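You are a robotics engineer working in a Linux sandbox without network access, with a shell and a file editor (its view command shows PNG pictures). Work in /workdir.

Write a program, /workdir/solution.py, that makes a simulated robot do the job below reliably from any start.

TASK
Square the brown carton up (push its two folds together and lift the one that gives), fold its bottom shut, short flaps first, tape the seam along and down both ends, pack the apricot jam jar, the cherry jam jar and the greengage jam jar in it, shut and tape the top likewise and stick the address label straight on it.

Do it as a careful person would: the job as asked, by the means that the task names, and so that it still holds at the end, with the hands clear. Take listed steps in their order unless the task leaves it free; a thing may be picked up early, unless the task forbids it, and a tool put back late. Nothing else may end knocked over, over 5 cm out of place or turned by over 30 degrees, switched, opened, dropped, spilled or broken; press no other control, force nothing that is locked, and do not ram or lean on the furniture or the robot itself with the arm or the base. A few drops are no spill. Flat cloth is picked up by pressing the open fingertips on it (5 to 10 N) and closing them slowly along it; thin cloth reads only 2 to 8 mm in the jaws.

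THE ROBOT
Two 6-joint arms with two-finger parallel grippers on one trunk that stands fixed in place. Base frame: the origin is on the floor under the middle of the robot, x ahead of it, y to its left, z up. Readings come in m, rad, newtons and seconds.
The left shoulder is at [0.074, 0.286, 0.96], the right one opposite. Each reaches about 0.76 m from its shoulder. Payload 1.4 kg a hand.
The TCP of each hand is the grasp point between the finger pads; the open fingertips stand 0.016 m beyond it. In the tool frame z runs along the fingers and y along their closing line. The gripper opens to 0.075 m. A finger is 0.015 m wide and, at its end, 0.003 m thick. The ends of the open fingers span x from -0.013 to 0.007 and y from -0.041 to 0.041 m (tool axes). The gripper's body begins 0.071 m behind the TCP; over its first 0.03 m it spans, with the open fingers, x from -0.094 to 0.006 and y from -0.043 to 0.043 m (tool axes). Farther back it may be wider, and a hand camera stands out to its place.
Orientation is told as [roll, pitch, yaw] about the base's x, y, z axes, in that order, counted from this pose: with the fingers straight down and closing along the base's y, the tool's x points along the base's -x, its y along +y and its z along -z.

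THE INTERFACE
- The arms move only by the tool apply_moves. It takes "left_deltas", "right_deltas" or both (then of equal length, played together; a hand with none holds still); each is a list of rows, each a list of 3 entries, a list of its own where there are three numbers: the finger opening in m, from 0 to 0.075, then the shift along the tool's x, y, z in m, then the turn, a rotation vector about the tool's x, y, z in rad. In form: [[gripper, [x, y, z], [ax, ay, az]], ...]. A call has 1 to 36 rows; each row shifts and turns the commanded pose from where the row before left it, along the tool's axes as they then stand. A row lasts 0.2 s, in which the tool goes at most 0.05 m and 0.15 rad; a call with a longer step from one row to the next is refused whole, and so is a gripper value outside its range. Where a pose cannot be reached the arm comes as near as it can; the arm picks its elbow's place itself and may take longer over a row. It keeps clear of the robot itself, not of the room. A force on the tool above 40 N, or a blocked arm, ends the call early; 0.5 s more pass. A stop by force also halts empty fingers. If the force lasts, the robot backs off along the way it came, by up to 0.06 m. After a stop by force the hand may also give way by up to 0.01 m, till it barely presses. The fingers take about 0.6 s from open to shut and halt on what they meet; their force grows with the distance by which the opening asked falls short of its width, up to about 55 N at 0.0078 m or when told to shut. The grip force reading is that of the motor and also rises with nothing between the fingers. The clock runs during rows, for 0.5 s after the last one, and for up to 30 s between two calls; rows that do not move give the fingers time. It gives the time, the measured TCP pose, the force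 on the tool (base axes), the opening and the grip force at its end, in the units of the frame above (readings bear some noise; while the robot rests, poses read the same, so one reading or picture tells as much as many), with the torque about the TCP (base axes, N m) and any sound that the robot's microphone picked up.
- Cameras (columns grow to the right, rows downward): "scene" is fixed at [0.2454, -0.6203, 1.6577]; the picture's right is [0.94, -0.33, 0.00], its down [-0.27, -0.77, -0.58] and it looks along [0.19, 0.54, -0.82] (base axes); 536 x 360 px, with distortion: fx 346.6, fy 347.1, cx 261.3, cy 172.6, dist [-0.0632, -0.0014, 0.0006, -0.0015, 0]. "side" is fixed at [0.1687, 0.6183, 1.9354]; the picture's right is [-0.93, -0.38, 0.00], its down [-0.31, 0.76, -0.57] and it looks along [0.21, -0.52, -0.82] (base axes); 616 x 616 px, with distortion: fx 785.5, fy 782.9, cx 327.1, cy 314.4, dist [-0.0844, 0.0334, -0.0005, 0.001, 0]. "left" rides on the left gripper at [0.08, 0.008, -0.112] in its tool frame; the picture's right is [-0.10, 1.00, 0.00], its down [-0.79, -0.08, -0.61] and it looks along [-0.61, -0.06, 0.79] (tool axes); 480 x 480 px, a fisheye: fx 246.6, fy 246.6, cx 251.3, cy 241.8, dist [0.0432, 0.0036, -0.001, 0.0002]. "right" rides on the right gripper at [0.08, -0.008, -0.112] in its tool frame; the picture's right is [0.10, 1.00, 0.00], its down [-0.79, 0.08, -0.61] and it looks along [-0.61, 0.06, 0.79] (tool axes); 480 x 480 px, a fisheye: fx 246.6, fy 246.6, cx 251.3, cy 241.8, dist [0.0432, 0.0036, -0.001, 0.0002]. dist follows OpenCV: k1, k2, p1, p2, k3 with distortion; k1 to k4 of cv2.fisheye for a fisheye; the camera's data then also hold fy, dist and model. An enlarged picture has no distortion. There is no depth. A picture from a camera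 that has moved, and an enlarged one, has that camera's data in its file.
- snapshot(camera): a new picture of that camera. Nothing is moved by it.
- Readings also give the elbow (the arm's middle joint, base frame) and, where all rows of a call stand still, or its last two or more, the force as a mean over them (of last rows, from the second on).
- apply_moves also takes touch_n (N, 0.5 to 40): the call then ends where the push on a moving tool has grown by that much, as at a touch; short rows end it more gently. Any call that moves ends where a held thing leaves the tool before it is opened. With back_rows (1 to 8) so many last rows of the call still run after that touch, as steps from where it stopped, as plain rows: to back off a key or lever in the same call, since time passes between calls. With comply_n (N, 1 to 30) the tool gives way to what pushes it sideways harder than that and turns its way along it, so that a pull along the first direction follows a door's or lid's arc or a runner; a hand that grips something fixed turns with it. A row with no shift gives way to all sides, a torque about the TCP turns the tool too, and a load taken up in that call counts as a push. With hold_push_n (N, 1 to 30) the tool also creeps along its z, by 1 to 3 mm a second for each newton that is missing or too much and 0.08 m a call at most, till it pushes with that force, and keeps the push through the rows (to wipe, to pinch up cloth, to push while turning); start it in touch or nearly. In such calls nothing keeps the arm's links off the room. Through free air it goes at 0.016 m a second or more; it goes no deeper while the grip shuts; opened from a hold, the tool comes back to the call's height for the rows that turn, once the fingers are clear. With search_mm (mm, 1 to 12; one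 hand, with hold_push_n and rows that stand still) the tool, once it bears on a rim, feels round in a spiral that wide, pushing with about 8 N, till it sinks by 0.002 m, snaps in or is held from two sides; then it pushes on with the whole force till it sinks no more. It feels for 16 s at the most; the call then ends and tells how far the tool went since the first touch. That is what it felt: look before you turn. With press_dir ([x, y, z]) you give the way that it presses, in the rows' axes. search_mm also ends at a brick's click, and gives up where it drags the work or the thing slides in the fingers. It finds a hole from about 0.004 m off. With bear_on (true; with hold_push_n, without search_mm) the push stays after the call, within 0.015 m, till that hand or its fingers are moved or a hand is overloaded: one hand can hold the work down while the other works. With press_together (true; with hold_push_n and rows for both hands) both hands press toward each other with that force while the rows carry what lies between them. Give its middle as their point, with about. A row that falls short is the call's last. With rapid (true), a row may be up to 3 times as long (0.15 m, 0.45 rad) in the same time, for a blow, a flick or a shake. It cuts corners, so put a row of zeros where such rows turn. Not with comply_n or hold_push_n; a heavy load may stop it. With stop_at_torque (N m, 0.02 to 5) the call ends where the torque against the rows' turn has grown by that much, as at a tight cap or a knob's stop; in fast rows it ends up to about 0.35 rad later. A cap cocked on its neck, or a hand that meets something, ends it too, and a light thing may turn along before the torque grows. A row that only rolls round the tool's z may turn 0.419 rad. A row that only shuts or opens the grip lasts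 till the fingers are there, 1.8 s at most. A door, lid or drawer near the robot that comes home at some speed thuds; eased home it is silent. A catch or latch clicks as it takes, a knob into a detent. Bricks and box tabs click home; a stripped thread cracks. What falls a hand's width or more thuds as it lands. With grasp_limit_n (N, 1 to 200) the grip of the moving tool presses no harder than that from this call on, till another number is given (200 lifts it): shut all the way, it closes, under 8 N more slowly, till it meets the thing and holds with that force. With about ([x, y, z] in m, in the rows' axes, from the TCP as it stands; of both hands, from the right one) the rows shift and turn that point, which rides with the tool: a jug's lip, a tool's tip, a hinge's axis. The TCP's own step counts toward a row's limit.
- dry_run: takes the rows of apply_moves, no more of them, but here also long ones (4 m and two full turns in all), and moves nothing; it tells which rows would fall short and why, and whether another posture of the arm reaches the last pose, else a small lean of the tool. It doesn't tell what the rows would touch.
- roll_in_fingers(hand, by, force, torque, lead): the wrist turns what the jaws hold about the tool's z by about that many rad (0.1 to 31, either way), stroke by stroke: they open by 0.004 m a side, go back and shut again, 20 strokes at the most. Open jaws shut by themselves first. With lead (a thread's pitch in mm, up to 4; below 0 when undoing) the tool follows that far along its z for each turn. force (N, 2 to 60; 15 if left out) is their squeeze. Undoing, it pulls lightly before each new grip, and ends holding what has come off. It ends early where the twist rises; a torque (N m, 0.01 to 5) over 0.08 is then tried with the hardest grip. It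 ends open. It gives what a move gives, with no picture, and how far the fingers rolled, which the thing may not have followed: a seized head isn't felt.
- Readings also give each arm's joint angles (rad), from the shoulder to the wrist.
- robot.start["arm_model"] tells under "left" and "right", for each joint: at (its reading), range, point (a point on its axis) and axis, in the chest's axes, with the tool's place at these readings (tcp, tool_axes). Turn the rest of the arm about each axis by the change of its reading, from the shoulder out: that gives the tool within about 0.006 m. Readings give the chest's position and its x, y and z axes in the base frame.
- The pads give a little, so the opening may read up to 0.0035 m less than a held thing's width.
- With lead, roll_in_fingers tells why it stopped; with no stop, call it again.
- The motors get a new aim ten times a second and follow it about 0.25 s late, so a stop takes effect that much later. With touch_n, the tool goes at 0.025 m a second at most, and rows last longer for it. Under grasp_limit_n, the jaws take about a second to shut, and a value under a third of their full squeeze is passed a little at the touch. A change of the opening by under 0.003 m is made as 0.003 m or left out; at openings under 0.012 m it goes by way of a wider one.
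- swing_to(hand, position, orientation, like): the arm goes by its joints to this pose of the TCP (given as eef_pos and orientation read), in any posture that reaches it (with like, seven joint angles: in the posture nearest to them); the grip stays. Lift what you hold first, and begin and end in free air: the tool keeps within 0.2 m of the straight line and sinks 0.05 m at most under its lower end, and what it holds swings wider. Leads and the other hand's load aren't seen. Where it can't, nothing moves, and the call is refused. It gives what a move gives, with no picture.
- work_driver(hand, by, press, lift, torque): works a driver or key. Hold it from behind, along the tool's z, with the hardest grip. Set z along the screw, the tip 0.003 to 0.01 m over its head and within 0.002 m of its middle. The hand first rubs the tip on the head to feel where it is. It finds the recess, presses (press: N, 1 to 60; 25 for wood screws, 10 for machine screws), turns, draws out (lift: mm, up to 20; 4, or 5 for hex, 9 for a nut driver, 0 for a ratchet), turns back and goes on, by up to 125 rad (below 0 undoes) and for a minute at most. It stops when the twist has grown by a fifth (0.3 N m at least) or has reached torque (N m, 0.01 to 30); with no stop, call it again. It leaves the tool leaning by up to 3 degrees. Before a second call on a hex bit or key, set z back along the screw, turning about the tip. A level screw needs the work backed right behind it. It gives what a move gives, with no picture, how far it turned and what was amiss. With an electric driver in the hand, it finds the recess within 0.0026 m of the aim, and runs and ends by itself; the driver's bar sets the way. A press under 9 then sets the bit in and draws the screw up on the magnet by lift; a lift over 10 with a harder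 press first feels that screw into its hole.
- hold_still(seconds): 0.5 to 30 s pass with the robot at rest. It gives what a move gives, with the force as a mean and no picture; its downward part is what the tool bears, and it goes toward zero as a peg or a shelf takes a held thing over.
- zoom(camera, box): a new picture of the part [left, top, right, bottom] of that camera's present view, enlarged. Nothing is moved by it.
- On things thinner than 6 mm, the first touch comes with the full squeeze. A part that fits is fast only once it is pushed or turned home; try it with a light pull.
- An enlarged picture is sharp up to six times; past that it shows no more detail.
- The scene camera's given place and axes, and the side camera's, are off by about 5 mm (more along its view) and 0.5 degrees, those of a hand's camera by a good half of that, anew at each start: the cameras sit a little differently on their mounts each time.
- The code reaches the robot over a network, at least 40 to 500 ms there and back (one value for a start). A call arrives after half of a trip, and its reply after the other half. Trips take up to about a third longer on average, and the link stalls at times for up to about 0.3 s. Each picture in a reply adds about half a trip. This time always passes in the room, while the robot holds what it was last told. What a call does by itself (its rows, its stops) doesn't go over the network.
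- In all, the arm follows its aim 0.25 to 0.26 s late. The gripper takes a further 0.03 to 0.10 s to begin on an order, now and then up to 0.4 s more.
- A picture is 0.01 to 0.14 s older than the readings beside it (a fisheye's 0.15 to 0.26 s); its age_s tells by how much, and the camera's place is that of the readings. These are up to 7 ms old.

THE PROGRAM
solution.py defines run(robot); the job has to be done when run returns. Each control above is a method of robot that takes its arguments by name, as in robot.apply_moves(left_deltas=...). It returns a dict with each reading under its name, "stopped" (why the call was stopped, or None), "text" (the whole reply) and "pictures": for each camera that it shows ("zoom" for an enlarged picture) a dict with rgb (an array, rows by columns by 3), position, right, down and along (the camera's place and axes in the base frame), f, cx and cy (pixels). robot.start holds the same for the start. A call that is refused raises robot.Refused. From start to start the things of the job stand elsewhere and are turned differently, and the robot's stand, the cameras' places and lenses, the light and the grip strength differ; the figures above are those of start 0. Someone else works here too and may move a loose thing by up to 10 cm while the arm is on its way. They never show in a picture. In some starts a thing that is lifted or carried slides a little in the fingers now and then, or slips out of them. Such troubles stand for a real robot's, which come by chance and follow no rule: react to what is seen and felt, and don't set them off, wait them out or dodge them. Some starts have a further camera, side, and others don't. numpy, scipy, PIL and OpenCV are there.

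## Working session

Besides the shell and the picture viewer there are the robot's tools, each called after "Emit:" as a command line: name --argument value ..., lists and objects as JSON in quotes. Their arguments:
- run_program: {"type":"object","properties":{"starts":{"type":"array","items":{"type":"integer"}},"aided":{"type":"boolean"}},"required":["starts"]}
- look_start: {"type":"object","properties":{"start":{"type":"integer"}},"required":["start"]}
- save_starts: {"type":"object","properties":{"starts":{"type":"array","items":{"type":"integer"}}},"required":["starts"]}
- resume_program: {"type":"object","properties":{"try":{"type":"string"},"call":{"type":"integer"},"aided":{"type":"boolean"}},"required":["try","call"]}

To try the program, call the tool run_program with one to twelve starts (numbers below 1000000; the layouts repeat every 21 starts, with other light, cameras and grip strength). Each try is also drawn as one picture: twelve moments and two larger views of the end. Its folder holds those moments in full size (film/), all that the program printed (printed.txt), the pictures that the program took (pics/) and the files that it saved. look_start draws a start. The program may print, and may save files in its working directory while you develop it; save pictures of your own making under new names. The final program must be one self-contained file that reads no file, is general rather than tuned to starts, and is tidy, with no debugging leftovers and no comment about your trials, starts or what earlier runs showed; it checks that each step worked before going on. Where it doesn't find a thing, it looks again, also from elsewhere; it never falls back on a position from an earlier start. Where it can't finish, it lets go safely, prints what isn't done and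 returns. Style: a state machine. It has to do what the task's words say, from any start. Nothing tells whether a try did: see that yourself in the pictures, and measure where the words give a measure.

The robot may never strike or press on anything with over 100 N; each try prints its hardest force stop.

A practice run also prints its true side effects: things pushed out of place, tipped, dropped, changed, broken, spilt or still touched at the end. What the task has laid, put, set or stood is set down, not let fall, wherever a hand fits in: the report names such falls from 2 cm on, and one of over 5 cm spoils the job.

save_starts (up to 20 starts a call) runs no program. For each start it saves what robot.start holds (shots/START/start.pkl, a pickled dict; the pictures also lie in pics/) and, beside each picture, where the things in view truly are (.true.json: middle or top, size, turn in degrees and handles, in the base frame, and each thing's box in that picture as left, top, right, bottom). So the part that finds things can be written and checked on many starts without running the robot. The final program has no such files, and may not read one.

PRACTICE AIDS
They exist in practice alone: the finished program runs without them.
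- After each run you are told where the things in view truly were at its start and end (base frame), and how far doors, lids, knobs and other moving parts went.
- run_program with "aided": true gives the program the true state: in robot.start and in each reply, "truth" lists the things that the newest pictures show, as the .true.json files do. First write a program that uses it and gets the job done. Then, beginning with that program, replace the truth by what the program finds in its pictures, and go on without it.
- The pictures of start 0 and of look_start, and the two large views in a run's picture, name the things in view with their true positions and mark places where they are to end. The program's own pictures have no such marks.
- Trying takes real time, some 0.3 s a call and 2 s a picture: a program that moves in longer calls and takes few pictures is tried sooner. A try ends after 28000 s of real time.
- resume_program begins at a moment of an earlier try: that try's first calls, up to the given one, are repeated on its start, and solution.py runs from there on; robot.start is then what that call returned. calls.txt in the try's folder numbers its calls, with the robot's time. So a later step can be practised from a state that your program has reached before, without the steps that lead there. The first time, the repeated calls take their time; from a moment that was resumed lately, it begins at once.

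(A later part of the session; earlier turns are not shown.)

```bash
cd /workdir; cat dev/mock.py; ls runs/092_start3 | head -150
```

```text
"""Runs /workdir/solution.py on an ideal arm with a frozen world: catches python errors, unreachable poses, near collisions."""
import sys, os, pickle, json, glob, numpy as np, types, io, contextlib
starts = [int(a) for a in sys.argv[1:]] or [0]
os.makedirs('/tmp/mock', exist_ok=True); os.chdir('/tmp/mock')
m = types.ModuleType('solution'); sys.modules['solution'] = m
exec(compile(open('/workdir/solution.py').read(), 'solution.py', 'exec'), m.__dict__)
exec(open('/workdir/dev/col.py').read(), m.__dict__)
worst = {}; near = {}; seen = {}; COL = int(os.environ.get('COL', 1)); LIM = float(os.environ.get('LIM', .008))
m.MOCK = True
if not os.environ.get('V'): m.print = lambda *a, **k: print(start, *a) if 'TROUBLE' in str(a[0]) else None
oc = m.Arm.command
def cmd(self, aim):
    mg = m.margin(self.hand, aim.tcp, aim.R)
    if mg < worst.get(self.hand, (9,))[0]: worst[self.hand] = (mg, np.round(m.ik(self.hand, aim.tcp, aim.R)[0], 2), np.round(aim.tcp, 3))
    r = oc(self, aim)
    b = m.BODY
    if COL and b is not None:
        S = {h: m.hand_spheres(h, a.aim.tcp, a.aim.R, a.aim.grip, a.load is not None and a.load[0] > 3) for h, a in b.arms.items()}
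        (n1, P1, r1), (n2, P2, r2) = S['left'], S['right']
        D = np.linalg.norm(P1[:, None] - P2[None], axis=2) - r1[:, None] - r2[None]; i, j = np.unravel_index(D.argmin(), D.shape)
        note(('arms',), D[i, j] - .007, f'L{n1[i]}-R{n2[j]}(+7)')
        self.lead = r
        if all(hasattr(a, 'lead') for a in b.arms.values()): note(('GUARD',), m.arm_gap(b.left.lead, b.right.lead), '')
        note((self.hand, 'TRUNK'), m.trunk_gap(*r) - .012, '')
        if np.linalg.norm(r[0] - aim.tcp) > .088: note((self.hand, 'LEAD'), .088 - np.linalg.norm(r[0] - aim.tcp), '')
        n, P, rr = S[self.hand]
        keep = np.array([k != 'finger' for k in n])
        for name, c, Q, half in b.world():
            d = m.box_dist(P, c, Q, half) - rr
            if name.startswith('~'): d = np.where(keep, d, 1)
            note((self.hand, name), d.min(), n[d.argmin()])
    return r
REP = {}
def report(key, value, text):
    old = REP.setdefault(key, [9, '', set()]); old[2].add(start)
    if value < old[0]: old[:2] = value, f'{text} (start {start})'
def note(k, d, what):
    if d < near.get(k, (9,))[0]: near[k] = (d, what)
m.Arm.command = cmd
om = m.Body.move
def move(self, *a, **k):
    worst.clear(); near.clear(); r = om(self, *a, **k); f = sys._getframe(1)
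    while f.f_code.co_name in ('go', 'move'): f = f.f_back
    for h, w in worst.items():
        key = (f.f_lineno, h)
        if w[0] < .05 and w[0] < seen.get(key, 9) - .03: seen[key] = w[0]; report((f.f_code.co_name, key[0], 'MARGIN', h), w[0], f'{w[0]:.2f} {w[1]} {w[2]}')
    for h, w in near.items():
        key = (f.f_lineno, h)
        if w[0] < LIM and w[0] < seen.get(key, 9) - .004 and w[0] < seen.get((f.f_code.co_name, h), 9) - .002: seen[f.f_code.co_name, h] = seen[key] = w[0]; report((f.f_code.co_name, 0, *h), w[0], f'{w[1]} {w[0]*1e3:.0f}mm line {key[0]}')
    return r
m.Body.move = move
oi = m.Arm.read
def read(self, r):
    oi(self, r)
    if hasattr(self, 'aim'):
        self.p, self.R, self.q, self.width = self.aim.tcp, self.aim.R, self.q_aim, self.aim.grip or getattr(m.BODY, 'mock_width', 0)
m.Arm.read = read
m.Dev.show = m.Dev.angles = m.Dev.look = m.Dev.snap = m.Dev.mark = lambda *a, **k: None
class R:
    class Refused(Exception): pass
    def rep(s, **k): return {**S, 'text': 'clock every row is in reach', 'clock': round(R.t, 1), **k}
    def apply_moves(s, **k):
        for h in m.HANDS:
            for g, d, w in k.get(h + '_deltas', []): assert np.linalg.norm(d) <= .05 and np.linalg.norm(w) <= .15 and 0 <= g <= .075
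        R.t += .7 + .2 * max(len(k.get(h + '_deltas', [])) for h in m.HANDS); return s.rep()
    def hold_still(s, seconds): R.t += seconds; return s.rep()
    def zoom(s, camera, box): return s.rep(pictures={'zoom': S['pictures'][camera]})
    def snapshot(s, camera): return {'text': '', 'stopped': None, 'pictures': S['pictures']}
    def __getattr__(s, n): return lambda **k: s.rep()
for start in starts:
    S = pickle.load(open(f'/workdir/shots/{start}/start.pkl', 'rb')); T = {}
    for f in glob.glob(f'/workdir/shots/{start}/pics/*.true.json'):
        for t in json.load(open(f))['things']: T[t['name']] = t
    S['truth'] = list(T.values()); R.start = S; R.t = 0; seen.clear(); m.BODY = None
    m.run(R())
print('sim time %.0f' % R.t)
for k, v in REP.items(): print(*k, v[1], 'n=%d' % len(v[2]))
calls.txt
film
film.png
log.txt
pics
printed.txt
q002_calibrate_scene.jpg
q002_calibrate_scene.pkl
q003_calibrate_side.jpg
q003_calibrate_side.pkl
q005_calibrate_left.jpg
q005_calibrate_left.pkl
q006_calibrate_right.jpg
q006_calibrate_right.pkl
q008_calibrate_left.jpg
q008_calibrate_left.pkl
q009_calibrate_right.jpg
q009_calibrate_right.pkl
q011_calibrate_left.jpg
q011_calibrate_left.pkl
q012_calibrate_right.jpg
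q012_calibrate_right.pkl
q014_calibrate_left.jpg
q014_calibrate_left.pkl
q015_calibrate_right.jpg
q015_calibrate_right.pkl
q017_calibrate_left.jpg
q017_calibrate_left.pkl
q018_calibrate_right.jpg
q018_calibrate_right.pkl
q020_survey_scene.jpg
q020_survey_scene.pkl
q021_survey_right.jpg
q021_survey_right.pkl
q022_survey_left.jpg
q022_survey_left.pkl
q023_survey_side.jpg
q023_survey_side.pkl
q024_survey_scene.jpg
q024_survey_scene.pkl
q026_pry_right.jpg
q026_pry_right.pkl
q030_pry_left.jpg
q030_pry_left.pkl
q031_pry_right.jpg
q031_pry_right.pkl
q044_pry_right.jpg
q044_pry_right.pkl
q048_pry_left.jpg
q048_pry_left.pkl
q049_pry_right.jpg
q049_pry_right.pkl
q058_pry_right.jpg
q058_pry_right.pkl
q062_pry_left.jpg
q062_pry_left.pkl
q063_pry_right.jpg
q063_pry_right.pkl
q077_square_left.jpg
q077_square_left.pkl
q081_square_left.jpg
q081_square_left.pkl
q089_stand_scene.jpg
q089_stand_scene.pkl
q091_fold_short_left.jpg
q091_fold_short_left.pkl
q092_fold_short_right.jpg
q092_fold_short_right.pkl
q096_fold_short_left.jpg
q096_fold_short_left.pkl
q097_fold_short_right.jpg
q097_fold_short_right.pkl
q105_fold_long_left.jpg
q105_fold_long_left.pkl
q120_fold_long_left.jpg
q120_fold_long_left.pkl
q133_fold_long_left.jpg
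q133_fold_long_left.pkl
q134_fold_long_right.jpg
q134_fold_long_right.pkl
q136_fetch_gun_scene.jpg
q136_fetch_gun_scene.pkl
q140_fetch_gun_right.jpg
q140_fetch_gun_right.pkl
q148_aim_gun_left.jpg
q148_aim_gun_left.pkl
q152_aim_gun_left.jpg
q152_aim_gun_left.pkl
q156_aim_gun_left.jpg
q156_aim_gun_left.pkl
q188_tape_left.jpg
q188_tape_left.pkl
q196_tip_over_left.jpg
q196_tip_over_left.pkl
q197_tip_over_right.jpg
q197_tip_over_right.pkl
q202_tip_over_left.jpg
q202_tip_over_left.pkl
q203_tip_over_right.jpg
q203_tip_over_right.pkl
q212_tip_over_scene.jpg
q212_tip_over_scene.pkl
q214_turn_over_left.jpg
q214_turn_over_left.pkl
q218_turn_over_left.jpg
q218_turn_over_left.pkl
q228_turn_over_scene.jpg
q228_turn_over_scene.pkl
q230_pack_right.jpg
q230_pack_right.pkl
q232_pack_right.jpg
q232_pack_right.pkl
q236_pack_right.jpg
q236_pack_right.pkl
q243_pack_right.jpg
q243_pack_right.pkl
q249_pack_right.jpg
q249_pack_right.pkl
q251_pack_right.jpg
q251_pack_right.pkl
q253_pack_right.jpg
q253_pack_right.pkl
q257_pack_right.jpg
q257_pack_right.pkl
q264_pack_right.jpg
q264_pack_right.pkl
q270_pack_right.jpg
q270_pack_right.pkl
q272_pack_right.jpg
q272_pack_right.pkl
q274_pack_right.jpg
q274_pack_right.pkl
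q278_pack_right.jpg
q278_pack_right.pkl
q285_pack_right.jpg
q285_pack_right.pkl
q291_pack_right.jpg
q291_pack_right.pkl
q293_fold_short_left.jpg
q293_fold_short_left.pkl
q294_fold_short_right.jpg
q294_fold_short_right.pkl
q298_fold_short_left.jpg
q298_fold_short_left.pkl
q299_fold_short_right.jpg
q299_fold_short_right.pkl
q307_fold_long_left.jpg
q307_fold_long_left.pkl
q313_fold_long_scene.jpg
q313_fold_long_scene.pkl
```

View /workdir/runs/092_start3/film.png

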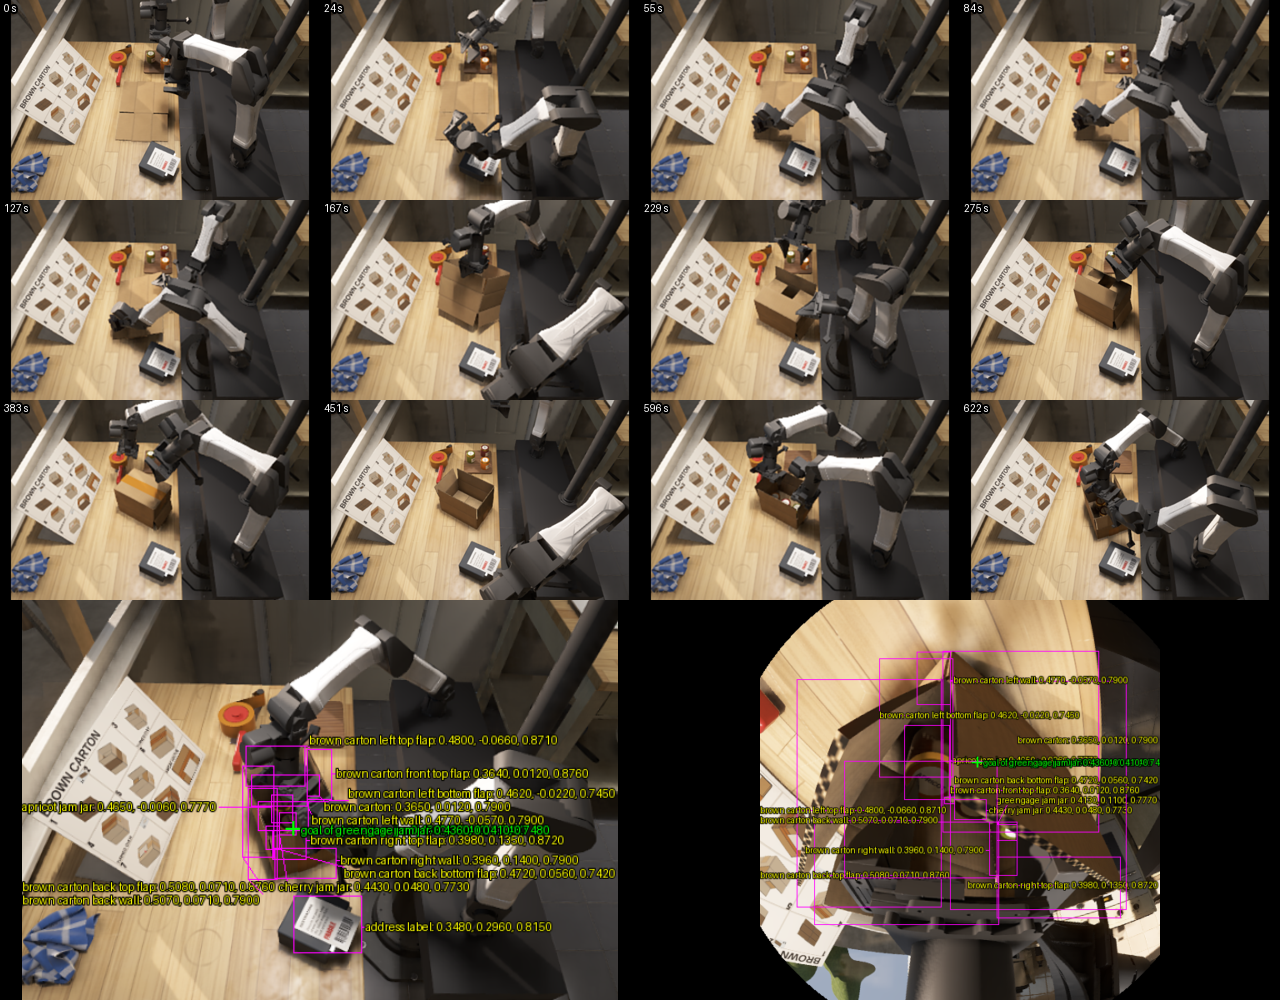

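```bash
cd /workdir/runs/092_start1; cut -c1-190 log.txt | head -150
```

```text
calibration {'left': array([ -6.,   1.,   5., -20.,  15.,  50.]), 'right': array([  8.,   4.,   4., -48.,  10.,  37.])} {'left': array([ 0., -1., -0.,  1.,  3.,  1.]), 'right': array([ 1.,  
== mark survey call 18 t=26.8
spot [0.45  0.018 0.74 ] [0.45  0.018 0.74 ] [ 0.661 -0.189  0.794]
== mark pry call 24 t=34.8
down l p [0.604 0.105 0.751] err [-1.  1.  3.] deg [ 0.3 -0.1  0.6] F [-4.1  2.1  5.6] w 0.0 m 0.89
down r p [ 0.392 -0.022  0.749] err [ 1. -0.  3.] deg [-0.4 -0.6  0.1] F [-2.2 -2.5  3.6] w 0.0597 m 0.53
hover l p [0.604 0.105 0.75 ] err [-1.  2.  2.] deg [ 0.4 -0.   0.6] F [-4.6  1.1  9.5] w 0.0 m 0.89
hover r p [ 0.347 -0.026  0.744] err [ 1.  3. -0.] deg [ 0.7 -0.2 -0. ] F [ 0.2  1.1 -0.8] w 0.0601 m 0.19
in r p [ 0.38  -0.011  0.745] err [-1.  5.  3.] deg [ 1.  -0.5  0.1] F [-2.8 -0.6  1.2] w 0.0601 m 0.45
   in flap: s 0.254 depth 0.005 off -0.006 tool [-0.1  -0.81 -0.58]
in r p [ 0.385 -0.009  0.761] err [4. 7. 4.] deg [ 1.8 -0.9 -0.1] F [ 0.6  1.1 -0.7] w 0.0601 m 0.41
   in flap: s 0.252 depth 0.009 off 0.010 tool [-0.11 -0.84 -0.53]
in r p [ 0.396 -0.007  0.823] err [7. 7. 9.] deg [ 2.4 -2.  -0.4] F [ 0.5  0.5 -1.6] w 0.0601 m 0.70
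   in flap: s 0.248 depth 0.020 off 0.072 tool [-0.11 -0.86 -0.49]
in r p [0.424 0.006 0.821] err [11. 12. 17.] deg [ 3.9 -2.9 -0.6] F [-1.3 -1.4  0.1] w 0.0601 m 0.77
   in flap: s 0.234 depth 0.047 off 0.071 tool [-0.12 -0.87 -0.48]
   in flap: s 0.233 depth 0.047 off 0.069 tool [-0.12 -0.86 -0.49]
    bbf=0 btf=0 bw=178 fbf=0 ftf=0 lbf=0 ltf=0 lw=2 rbf=-0 [0.469, 0.131, 0.819] -95.0 tilt 0
shut l p [0.606 0.103 0.75 ] err [ 1. -0.  2.] deg [-0.  -0.4  0.5] F [-3.8  2.9  9.4] w 0.0 m 0.89
shut r p [0.425 0.006 0.82 ] err [ 9. 10. 14.] deg [ 3.3 -2.2 -0. ] F [0.2 0.3 0.9] w 0.0 m 0.58
== mark pry call 42 t=72.9
down l p [0.605 0.102 0.752] err [-3.  1.  4.] deg [-0.7  0.4 -0.2] F [-3.1  1.   4.1] w 0.0 m 0.87
down r p [ 0.393 -0.023  0.749] err [-0.  2.  3.] deg [-0.2  0.2  0.6] F [-3.5 -1.2  5.6] w 0.0601 m 0.54
hover l p [0.604 0.103 0.75 ] err [-3.  2.  2.] deg [-0.9  0.5 -0.4] F [-2.7 -0.1  8.4] w 0.0 m 0.87
hover r p [ 0.349 -0.031  0.742] err [1. 0. 1.] deg [ 0.   0.  -0.4] F [-1.1 -0.9  0.6] w 0.0601 m 0.19
in r p [ 0.38  -0.023  0.741] err [-3. -4.  2.] deg [-0.9  0.3 -0.2] F [-2.9 -1.7  0.3] w 0.0601 m 0.45
   in flap: s 0.267 depth 0.010 off -0.010 tool [-0.08 -0.81 -0.59]
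in r p [ 0.38  -0.022  0.748] err [-3. -3. -5.] deg [-0.5  0.8  0. ] F [-0.6  1.1 -2.6] w 0.0601 m 0.42
   in flap: s 0.265 depth 0.009 off -0.007 tool [-0.09 -0.85 -0.52]
in r p [ 0.391 -0.021  0.807] err [-0. -4. -4.] deg [-0.4  0.7 -0.4] F [-0.4 -1.5 -2.6] w 0.0601 m 0.69
   in flap: s 0.263 depth 0.010 off -0.002 tool [-0.08 -0.96 -0.27]
in r p [ 0.417 -0.008  0.806] err [2. 1. 5.] deg [ 1.  -0.9 -0.4] F [-3.1 -2.3 -1.1] w 0.0601 m 0.77
   in flap: s 0.247 depth 0.030 off -0.007 tool [-0.09 -0.97 -0.2 ]
   in flap: s 0.243 depth 0.032 off 0.001 tool [-0.09 -0.99 -0.13]
    bbf=-12 btf=-2 bw=178 fbf=-1 ftf=4 lbf=1 ltf=-3 lw=2 rbf=-0 [0.499, 0.128, 0.859] -94.0 tilt 17
shut l p [0.613 0.1   0.758] err [ 6. -1. 10.] deg [-2.7 -1.4  0. ] F [-1.   1.7  9.1] w 0.0 m 0.87
shut r p [ 0.427 -0.005  0.817] err [ 9.  4. 14.] deg [ 2.  -2.3 -1.2] F [ 0.7 -1.3 -0.2] w 0.0026 m 0.58
== mark square call 58 t=99.7
   hang bbf=0 btf=-1 bw=175 fbf=-1 ftf=1 lbf=1 ltf=-1 lw=5 rbf=-0 [0.431, 0.213, 0.997] -70.0 tilt 65
   door bbf=-12 btf=-1 bw=45 fbf=-1 ftf=-0 lbf=1 ltf=-3 lw=135 rbf=-0 [0.451, -0.054, 0.945] -68.0 tilt 52
   sprung bbf=-10 btf=-1 bw=81 fbf=-1 ftf=1 lbf=1 ltf=-3 lw=99 rbf=-0 [0.387, 0.013, 0.925] -68.0 tilt 55
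== mark stand call 67 t=129.7
down r p [0.448 0.037 1.   ] err [10.  1. 17.] deg [ 1.  -4.1 -0.1] F [-1.2 -1.7  0.8] w 0.0026 m 0.13
   tilt 0.29 bbf=-5 btf=-1 bw=104 fbf=-1 ftf=7 lbf=1 ltf=-3 lw=76 rbf=-0 [0.388, 0.007, 0.92] -30.0 tilt 65
   eased bbf=-8 btf=-1 bw=106 fbf=-1 ftf=4 lbf=1 ltf=-3 lw=74 rbf=-0 [0.396, 0.023, 0.921] -29.0 tilt 70
   stands bbf=-8 bw=106 lbf=1 ltf=-3 lw=74 [0.434, 0.094, 0.906] -31.0 tilt 90
== mark fold_short call 75 t=150.0
box [0.4512 0.0837 0.906 ] -31.000000000000007 74.5
16 3.5 l p [0.355 0.105 0.964] err [-5. -1. -1.] deg [-0.4  1.1 -0.1] F [-5.2  1.8  1.4] w 0.036 m 0.45
16 3.5 r p [0.529 0.031 0.964] err [-0. -3. -4.] deg [-0.1  0.5  0.1] F [-0.2 -3.9 -2.9] w 0.0749 m 0.08
    bbf=-8 bw=90 fbf=-0 ftf=3 lbf=14 ltf=-3 lw=90 rbf=12 rtf=1 rw=90 [0.445, 0.085, 0.906] -31.0 tilt 90
32 3.8 l p [0.367 0.098 0.958] err [-8. -4. -1.] deg [-0.4  1.7 -0.5] F [-2.9  1.2  3.4] w 0.036 m 0.53
32 3.8 r p [0.52  0.033 0.962] err [ 2. -7. -3.] deg [-0.6  0.  -0.3] F [ 3.6 -3.6  0.6] w 0.0749 m 0.09
    bbf=-8 bw=90 fbf=-0 ftf=3 lbf=29 ltf=-3 lw=90 rbf=20 rtf=1 rw=90 [0.445, 0.084, 0.906] -32.0 tilt 90
48 4.6 l p [0.378 0.098 0.946] err [-11.  -1.  -3.] deg [-0.1  2.5 -0.7] F [-1.7 -0.3  2.5] w 0.036 m 0.64
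48 4.6 r p [0.508 0.043 0.958] err [ 2. -4.  2.] deg [-0.1 -0.3 -0.4] F [ 5.  -1.6  1.3] w 0.0749 m 0.10
    bbf=-8 bw=88 fbf=-0 ftf=1 lbf=50 ltf=-3 lw=92 rbf=29 rtf=1 rw=92 [0.442, 0.09, 0.906] -32.0 tilt 90
48 5.6 l p [0.379 0.097 0.945] err [-11.  -2.  -4.] deg [-0.2  2.2 -0.8] F [-3.3  0.6  2.8] w 0.036 m 0.64
48 5.6 r p [0.504 0.045 0.956] err [-1. -2. -1.] deg [-0.4  0.1 -0.2] F [ 4.1 -1.6  3.4] w 0.0749 m 0.10
    bbf=-8 bw=88 fbf=-0 ftf=1 lbf=51 ltf=-3 lw=92 rbf=33 rtf=1 rw=92 [0.442, 0.09, 0.906] -32.0 tilt 90
in l p [0.388 0.079 0.898] err [-1.  3. -5.] deg [0.3 0.8 1.2] F [-0.6  1.9  6.3] w 0.0132 m 0.33
in r p [0.484 0.058 0.898] err [ 0. -3. -4.] deg [-0.5  0.3 -0.3] F [-0.8 -0.9  3.8] w 0.0746 m 0.11
    bbf=-8 bw=90 fbf=-0 ftf=2 lbf=100 ltf=-3 lw=90 rbf=101 rtf=1 rw=90 [0.439, 0.089, 0.906] -31.0 tilt 90
held l p [0.321 0.115 0.974] err [ 1. -2. 11.] deg [-1.5 -2.1 -0.3] F [-0.6 -1.7  0.2] w 0.0135 m 0.24
held r p [0.485 0.057 0.887] err [  1.  -3. -14.] deg [-1.2  0.3 -0.6] F [1.6 0.1 5.7] w 0.0746 m 0.11
    bbf=-8 btf=-1 bw=90 fbf=-0 ftf=2 lbf=84 lw=90 rbf=112 rtf=1 rw=90 [0.438, 0.09, 0.906] -31.0 tilt 90
== mark fold_long call 90 t=177.5
lean 1.2
box [0.4384 0.0897 0.906 ] -31.000000000000007 89.6
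shut l p [0.41  0.196 0.944] err [-1.  2. -8.] deg [0.1 1.8 1.2] F [-3.1  1.8  0.5] w 0.0026 m 0.39
    bbf=-1 btf=-1 bw=91 fbf=-0 ftf=4 lbf=84 lw=89 rbf=115 rtf=1 rw=89 [0.435, 0.087, 0.906] -31.0 tilt 90
36 l p [0.398 0.182 0.937] err [-0. 10. -9.] deg [-1.   2.   3.1] F [0.8 0.8 6.8] w 0.0026 m 0.24
    bbf=34 btf=2 bw=92 fbf=-0 ftf=2 lbf=82 lw=88 rbf=122 rtf=1 rw=88 [0.433, 0.094, 0.906] -29.0 tilt 90
72 l p [0.387 0.163 0.918] err [-3.  5. -6.] deg [-1.   0.7  0.9] F [2.3 1.5 5. ] w 0.0026 m 0.03
    bbf=72 btf=0 bw=93 fbf=-0 ftf=6 lbf=88 ltf=-3 lw=87 rbf=89 rw=87 [0.425, 0.085, 0.907] -31.0 tilt 90
44 l p [0.407 0.094 0.946] err [ 1. -2.  4.] deg [-0.6 -0.4  0. ] F [-0.2 -0.5 -2. ] w 0.0026 m 0.41
    bbf=41 btf=0 bw=93 fbf=-0 ftf=2 lbf=83 ltf=-3 lw=87 rbf=88 rw=87 [0.439, 0.007, 0.913] -32.0 tilt 86
   let go bbf=37 btf=1 bw=93 fbf=-0 ftf=2 lbf=82 ltf=-3 lw=87 rbf=88 rw=87 [0.445, 0.013, 0.906] -31.0 tilt 90
lean 1.2
box [0.4479 0.0112 0.906 ] -31.000000000000007 87.4
shut l p [ 0.345 -0.013  0.953] err [1. 0. 1.] deg [-0.2  0.   0.3] F [-1.7  0.6 -0.2] w 0.0026 m 0.50
    bbf=37 btf=1 bw=93 fbf=-1 ftf=2 lbf=82 ltf=-3 lw=87 rbf=88 rw=87 [0.444, 0.011, 0.906] -31.0 tilt 90
36 l p [0.359 0.011 0.945] err [ 3.  3. -0.] deg [ 2.1 -2.2  0.4] F [-0.2 -0.2  7.4] w 0.0026 m 0.41
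    bbf=27 btf=3 bw=90 fbf=31 ftf=2 lbf=84 ltf=-3 lw=90 rbf=85 rw=90 [0.448, 0.016, 0.907] -31.0 tilt 90
72 l p [0.366 0.025 0.923] err [ 1.  3. -1.] deg [ 0.9 -0.9  0.8] F [ 0.2 -1.4  3.6] w 0.0026 m 0.12
    bbf=31 btf=2 bw=90 fbf=71 ftf=3 lbf=88 ltf=-3 lw=90 rbf=89 rw=90 [0.447, 0.015, 0.908] -31.0 tilt 90
44 l p [0.359 0.014 0.945] err [0. 2. 3.] deg [-0.5 -0.4  0.6] F [-0.4  0.9 -0.6] w 0.0026 m 0.37
    bbf=31 btf=0 bw=90 fbf=42 ftf=3 lbf=86 ltf=-3 lw=90 rbf=86 rw=90 [0.445, 0.014, 0.908] -31.0 tilt 91
   let go bbf=31 btf=0 bw=90 fbf=37 ftf=3 lbf=86 ltf=-3 lw=90 rbf=86 rw=90 [0.444, 0.011, 0.906] -31.0 tilt 90
== mark fetch_gun call 123 t=249.7
gun 0.8301593661308289 [ 0.6655 -0.1875  0.794 ] -90.0 coarse [ 0.661 -0.189  0.765]
shut r p [ 0.668 -0.19   0.78 ] err [ 3. -2. 15.] deg [-0.2 -1.   0.4] F [-0.8  0.   3.1] w 0.0218 m 0.09
== mark aim_gun call 132 t=267.6
box [0.4441 0.0109 0.906 ] -31.000000000000007 89.9
roller error [-7. -9.  7.]
== mark tape call 144 t=284.0
[146] stopped in row 6 (left hand): the held thing left the tool; the commanded pose is now the measured one []
hold l p [0.366 0.05  0.942] err [0. 0. 0.] deg [0. 0. 0.] F [-1.8  0.   0.4] w 0.0403 m 0.69
    bbf=31 bw=90 fbf=41 ftf=2 lbf=86 ltf=-3 lw=90 rbf=87 rw=90 [0.459, 0.028, 0.906] -38.0 tilt 90
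roll 0.121 -0.068 -10 1 0 at [130.  13. -73.] true [125.   6. -69.] F [ 4.  2. -5.] 
roll 0.117 -0.058 -10 6 0 at [124.  10. -64.] true [124.   1. -59.] F [ 8.  2. -4.] 
roll 0.117 -0.040 -10 7 0 at [122.   8. -50.] true [122.  -2. -45.] F [ 8. -1. -6.] 
roll 0.117 -0.016 -10 6 0 at [123.   7. -25.] true [123.  -1. -21.] F [ 6. -2. -6.] 
roll 0.121 -0.066 -10 1 0 at [128.  22. -59.] true [124.  14. -53.] F [ 0. -0. -3.] 
roll 0.121 -0.066 -10 1 0 at [130.  22. -59.] true [126.  13. -54.] F [ 3.  1. -4.] 
roll 0.117 -0.058 -10 6 0 at [124.  19. -60.] true [124.   9. -56.] F [ 8.  1. -5.] 
roll 0.117 -0.040 -10 7 0 at [123.  13. -47.] true [124.   4. -43.] F [ 8. -0. -6.] 
roll 0.117 -0.016 -10 6 0 at [123.  13. -26.] true [123.   1. -21.] F [ 6. -1. -6.] 
roll 0.121 -0.066 -10 1 0 at [128.   2. -60.] true [123.  -3. -54.] F [ 0.  0. -4.] 
roll 0.121 -0.066 -10 1 0 at [128.   2. -62.] true [124.  -5. -57.] F [ 2.  1. -4.] 
roll 0.117 -0.058 -10 6 0 at [122.  -0. -63.] true [122.  -9. -58.] F [ 9.  1. -6.] 
roll 0.117 -0.040 -10 7 0 at [121.  -3. -48.] true [123. -12. -44.] F [ 6. -0. -6.] 
roll 0.117 -0.016 -10 6 0 at [121.  -3. -25.] true [120. -13. -20.] F [ 6. -0. -6.] 
roll 0.121 -0.066 -10 1 0 at [129.  28. -61.] true [126.  19. -56.] F [-2. -2. -4.] 
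roll 0.121 -0.066 -10 1 0 at [129.  28. -60.] true [125.  17. -55.] F [-0. -0. -4.] 
roll 0.117 -0.058 -10 6 0 at [124.  27. -62.] true [126.  16. -58.] F [ 9.  2. -4.] 
roll 0.117 -0.040 -10 7 0 at [123.  25. -50.] true [123.  14. -46.] F [ 8. -1. -6.] 
roll 0.117 -0.016 -10 6 0 at [123.  24. -26.] true [124.  13. -23.] F [ 7.  0. -6.] 
roll 0.121 -0.066 -10 1 0 at [127.  -5. -63.] true [122. -13. -58.] F [ 3.  1. -4.] 
roll 0.121 -0.066 -10 1 0 at [127.  -8. -66.] true [121. -13. -61.] F [ 3.  2. -4.] 
roll 0.117 -0.058 -10 6 0 at [120. -10. -62.] true [120. -18. -57.] F [ 9.  2. -5.] 
roll 0.117 -0.040 -10 7 0 at [120. -11. -48.] true [121. -21. -44.] F [ 8. -0. -7.] 
roll 0.117 -0.016 -10 6 0 at [120. -12. -25.] true [121. -21. -21.] F [ 6. -1. -6.] 
TROUBLE tape 170 the gun lays no tape
wall 614 s
```

```bash
cd /workdir/runs; ls 072_start11 | head -30; cut -c1-170 072_start11/printed.txt | head -90; ls | tail -40 | tr '\n' ' '
```

```text
calls.txt
film
film.png
p029_box.pkl
p029_box.png
p051_flat.pkl
p051_flat.png
p064_box.pkl
p064_box.png
p074_gun.pkl
p074_gun.png
p078_ready.pkl
p078_ready.png
p090_top.pkl
p090_top.png
pics
printed.txt
q065_fetch_gun_scene.jpg
q065_fetch_gun_scene.pkl
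q069_fetch_gun_right.jpg
q069_fetch_gun_right.pkl
solution.py
state_38.pkl
state_63.pkl
state_74.pkl
state_78.pkl
state_90.pkl
   box lbf=0 lw=84 None None tilt 90
15 3.0 l p [0.357 0.047 0.961] err [-1.  1.  4.] deg [ 0.3 -0.1 -0.1] F [-3.1  1.1  2.6] w 0.0363 m 0.39
15 3.0 r p [ 0.531 -0.034  0.97 ] err [ 2. -2. -1.] deg [-0.1 -0.5 -0.3] F [6.1 0.6 2.9] w 0.0749 m 0.12
    bbf=1 btf=-0 bw=91 fbf=0 ftf=1 lbf=12 ltf=1 lw=89 rbf=13 rtf=1 rw=89 None None tilt 90
30 3.2 l p [0.366 0.043 0.956] err [-3.  3.  3.] deg [ 0.5  0.3 -0.1] F [-3.2  0.5  4.1] w 0.0363 m 0.39
30 3.2 r p [ 0.521 -0.029  0.967] err [ 4. -3.  1.] deg [ 0.1 -1.  -0.2] F [ 1.2 -4.4 -1.9] w 0.075 m 0.10
    bbf=1 btf=-0 bw=88 fbf=0 ftf=2 lbf=27 ltf=1 lw=92 rbf=19 rtf=1 rw=92 None None tilt 90
48 3.6 l p [0.379 0.036 0.947] err [-2.  3.  3.] deg [0.2 0.3 0.1] F [-0.8  0.2  3.3] w 0.0362 m 0.39
48 3.6 r p [ 0.507 -0.023  0.96 ] err [ 3. -4.  2.] deg [-0.2 -0.6 -0.4] F [ 1.9 -3.5 -0.2] w 0.075 m 0.09
    bbf=1 btf=-0 bw=88 fbf=0 ftf=2 lbf=45 ltf=1 lw=92 rbf=34 rtf=1 rw=92 None None tilt 90
in l p [0.388 0.018 0.897] err [ 3.  7. -6.] deg [1.  0.4 1.7] F [-0.3  2.5  5. ] w 0.0136 m 0.40
in r p [ 0.482 -0.007  0.906] err [ 0. -1.  5.] deg [-0.1 -0.5 -0.1] F [1.6 1.8 3.3] w 0.0746 m 0.20
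    bbf=1 btf=-1 bw=90 fbf=0 ftf=2 lbf=100 ltf=1 lw=90 rbf=93 rtf=1 rw=90 None None tilt 90
held l p [0.318 0.049 0.974] err [ 3. -1. 12.] deg [-1.5 -1.9  0.4] F [ 1.1 -1.2  0.1] w 0.0139 m 0.32
held r p [ 0.481 -0.006  0.902] err [-0. -1.  1.] deg [-0.1 -0.4 -0.1] F [ 0.8 -0.1  3.7] w 0.0747 m 0.20
    bbf=1 btf=-1 bw=90 fbf=0 ftf=2 lbf=98 ltf=1 lw=90 rbf=96 rtf=1 rw=90 None None tilt 90
== mark fold_long call 38 t=88.3
lean 1.3
shut l p [0.419 0.117 0.944] err [-1.  0. -8.] deg [0.9 1.2 0.2] F [-2.7  1.   0.2] w 0.0027 m 0.38
    bbf=-0 btf=-0 bw=90 fbf=0 ftf=1 lbf=98 ltf=1 lw=90 rbf=96 rtf=1 rw=90 None None tilt 90
36 l p [0.411 0.103 0.937] err [ 3.  8. -8.] deg [-0.7  1.5  2.5] F [2.8 2.4 5. ] w 0.0027 m 0.35
    bbf=33 btf=3 bw=93 fbf=0 ftf=-1 lbf=98 ltf=1 lw=87 rbf=96 rtf=1 rw=87 None None tilt 90
72 l p [0.403 0.086 0.921] err [ 3.  5. -4.] deg [0.  0.5 1.8] F [-0.1  0.4  4.9] w 0.0026 m 0.10
    bbf=70 btf=0 bw=93 fbf=0 ftf=1 lbf=88 ltf=1 lw=87 rbf=89 rtf=1 rw=87 None None tilt 90
flat r p [0.457 0.023 0.912] err [-11.  -5.  -2.] deg [-0.6  2.5 -0.4] F [-2.7 -2.9  6.9] w 0.0746 m 0.09
   flat bbf=90 btf=1 bw=93 fbf=0 ftf=0 lbf=90 ltf=1 lw=87 rbf=90 rtf=1 rw=87 None None tilt 90
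lean 1.2
shut l p [ 0.349 -0.014  0.947] err [ 2.  0. -5.] deg [0.4 0.4 0.2] F [-4.6  1.1 -0.2] w 0.0027 m 0.51
    bbf=90 btf=1 bw=92 fbf=0 ftf=0 lbf=90 ltf=1 lw=88 rbf=90 rtf=1 rw=88 None None tilt 90
36 l p [0.361 0.01  0.938] err [ 1.  1. -7.] deg [ 1.5 -0.3  0. ] F [-2.9  0.7  6.9] w 0.0026 m 0.41
    bbf=90 btf=2 bw=90 fbf=35 ftf=-0 lbf=90 ltf=1 lw=90 rbf=90 rtf=1 rw=90 None None tilt 90
72 l p [0.367 0.024 0.918] err [-1.  2. -7.] deg [0.6 0.3 0.2] F [ 0.4 -1.4  4. ] w 0.0026 m 0.12
    bbf=90 btf=2 bw=90 fbf=72 ftf=-0 lbf=90 ltf=1 lw=90 rbf=90 rtf=1 rw=90 None None tilt 90
== mark fetch_gun call 63 t=143.9
   box lbf=87 lw=90 None None tilt 90
gun 0.7030172348022461 [ 0.6015 -0.2445  0.794 ] -92.0 coarse [ 0.601 -0.239  0.765]
shut r p [ 0.605 -0.244  0.767] err [3. 1. 2.] deg [ 0.1 -0.9 -0.1] F [-5.   0.4  1.8] w 0.0218 m 0.23
   gun bbf=50 bw=90 fbf=39 ftf=0 rbf=87 rtf=1 rw=90 None None tilt 90
{'name': 'red tape gun', 'centre': [0.564, -0.3, 0.865], 'size': [0.307, 0.125, 0.058], 'yaw': -93.0, 'tilt': 12, 'foot_top_z': [0.818, 0.912], 'handles': [[0.552, -0.206
== mark tape call 74 t=159.7
   ready bbf=50 btf=1 bw=90 fbf=39 ftf=0 lbf=87 ltf=1 lw=90 rbf=87 rw=90 None None tilt 90
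== mark ready call 78 t=168.0
hold l p [0.369 0.061 0.961] err [0. 1. 2.] deg [ 0.3 -0.2  0. ] F [ 1.9 -1.3  1.8] w 0.075 m 0.60
    bbf=50 btf=1 bw=90 fbf=39 ftf=0 lbf=87 ltf=1 lw=90 rbf=87 rw=90 None None tilt 90
hold l p [0.369 0.061 0.949] err [0. 0. 0.] deg [ 0.2 -0.7  0.1] F [ 2.3 -1.7  3.7] w 0.0602 m 0.64
    bbf=57 btf=1 bw=90 fbf=47 ftf=0 lbf=88 ltf=1 lw=90 rbf=87 rw=90 None None tilt 90
hold l p [0.368 0.061 0.932] err [-1.  1. -2.] deg [ 0.4 -0.6  0.2] F [0.  0.2 9.7] w 0.0449 m 0.70
    bbf=73 btf=2 bw=90 fbf=64 ftf=0 lbf=89 ltf=1 lw=90 rbf=88 rw=90 None None tilt 90
hold l p [0.368 0.063 0.911] err [-1.  2. -3.] deg [ 1.2 -0.2  0.4] F [-0.5  0.5 19.3] w 0.0395 m 0.78
    bbf=89 btf=1 bw=90 fbf=90 ftf=1 lbf=90 ltf=1 lw=90 rbf=90 rw=90 None None tilt 90
hold l p [0.366 0.065 0.908] err [-3.  4. -6.] deg [1.5 0.2 0.4] F [-1.5  1.6 21. ] w 0.0395 m 0.78
    bbf=89 btf=1 bw=90 fbf=90 ftf=1 lbf=90 ltf=1 lw=90 rbf=90 rw=90 None None tilt 90
gun r p [ 0.544 -0.039  0.829] err [ -5.   0. -10.] deg [ 0.2  1.9 -0.1] F [ 3.3  0.2 -4. ] w 0.0218 m 0.64
    bbf=89 btf=1 bw=90 fbf=90 ftf=1 lbf=90 ltf=1 lw=90 rbf=90 rw=90 None None tilt 90
gun r p [ 0.538 -0.037  0.86 ] err [-7.  0. -9.] deg [0.4 1.8 0.5] F [ 5.4 -3.9 -6.2] w 0.0218 m 0.65
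    bbf=89 btf=1 bw=90 fbf=90 ftf=1 lbf=90 ltf=1 lw=90 rbf=90 rw=90 None None tilt 90
[86] None ['heard: rip']
gun r p [ 0.538 -0.036  0.895] err [ -7.   2. -12.] deg [0.4 2.1 0.4] F [ 4.6 -3.3 -6.8] w 0.0218 m 0.65
    bbf=90 btf=0 bw=90 fbf=90 ftf=1 lbf=90 ltf=1 lw=90 rbf=90 rw=90 None None tilt 90
gun r p [ 0.535 -0.029  0.921] err [-10.   9.   0.] deg [1.1 1.7 1.4] F [ 4.4 -0.7 -3.8] w 0.0218 m 0.67
    bbf=90 btf=0 bw=90 fbf=90 ftf=2 lbf=90 ltf=1 lw=90 rbf=90 rw=90 None None tilt 90
gun r p [ 0.534 -0.032  0.917] err [ 17. -10.  -9.] deg [-1.  -1.6 -1.7] F [ 4.8 -0.6 -1. ] w 0.0218 m 0.76
    bbf=90 btf=0 bw=90 fbf=90 ftf=2 lbf=90 ltf=1 lw=90 rbf=90 rw=90 None None tilt 90
[89] None ['heard: rip, rip']
gun r p [0.482 0.001 0.922] err [18. -6. -4.] deg [-0.9 -2.8 -0.8] F [2.6 1.2 0.7] w 0.0218 m 0.87
    bbf=90 btf=-0 bw=90 fbf=90 ftf=2 lbf=90 ltf=1 lw=90 rbf=90 rw=90 None None tilt 90
   top bbf=90 btf=-0 bw=90 fbf=90 ftf=2 lbf=90 ltf=1 lw=90 rbf=90 [0.444, 0.03, 0.906] -29.0 tilt 90
== mark tape2 call 90 t=184.8
wall 242 s
069_start11 070_start11 071_start11 072_start11 073_start11 074_start11 075_start11 076_start11 077_start11 078_start11 079_start11 080_start11 081_start11 082_start11 083_start11 084_start11 085_start11 086_start11 087_start11 088_start11 089_start11 090_start11 091_start0 091_start1 091_start10 091_start12 091_start15 091_start17 091_start19 091_start3 091_start5 091_start8 092_start0 092_start1 092_start12 092_start17 092_start19 092_start3 092_start5 092_start8 
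```

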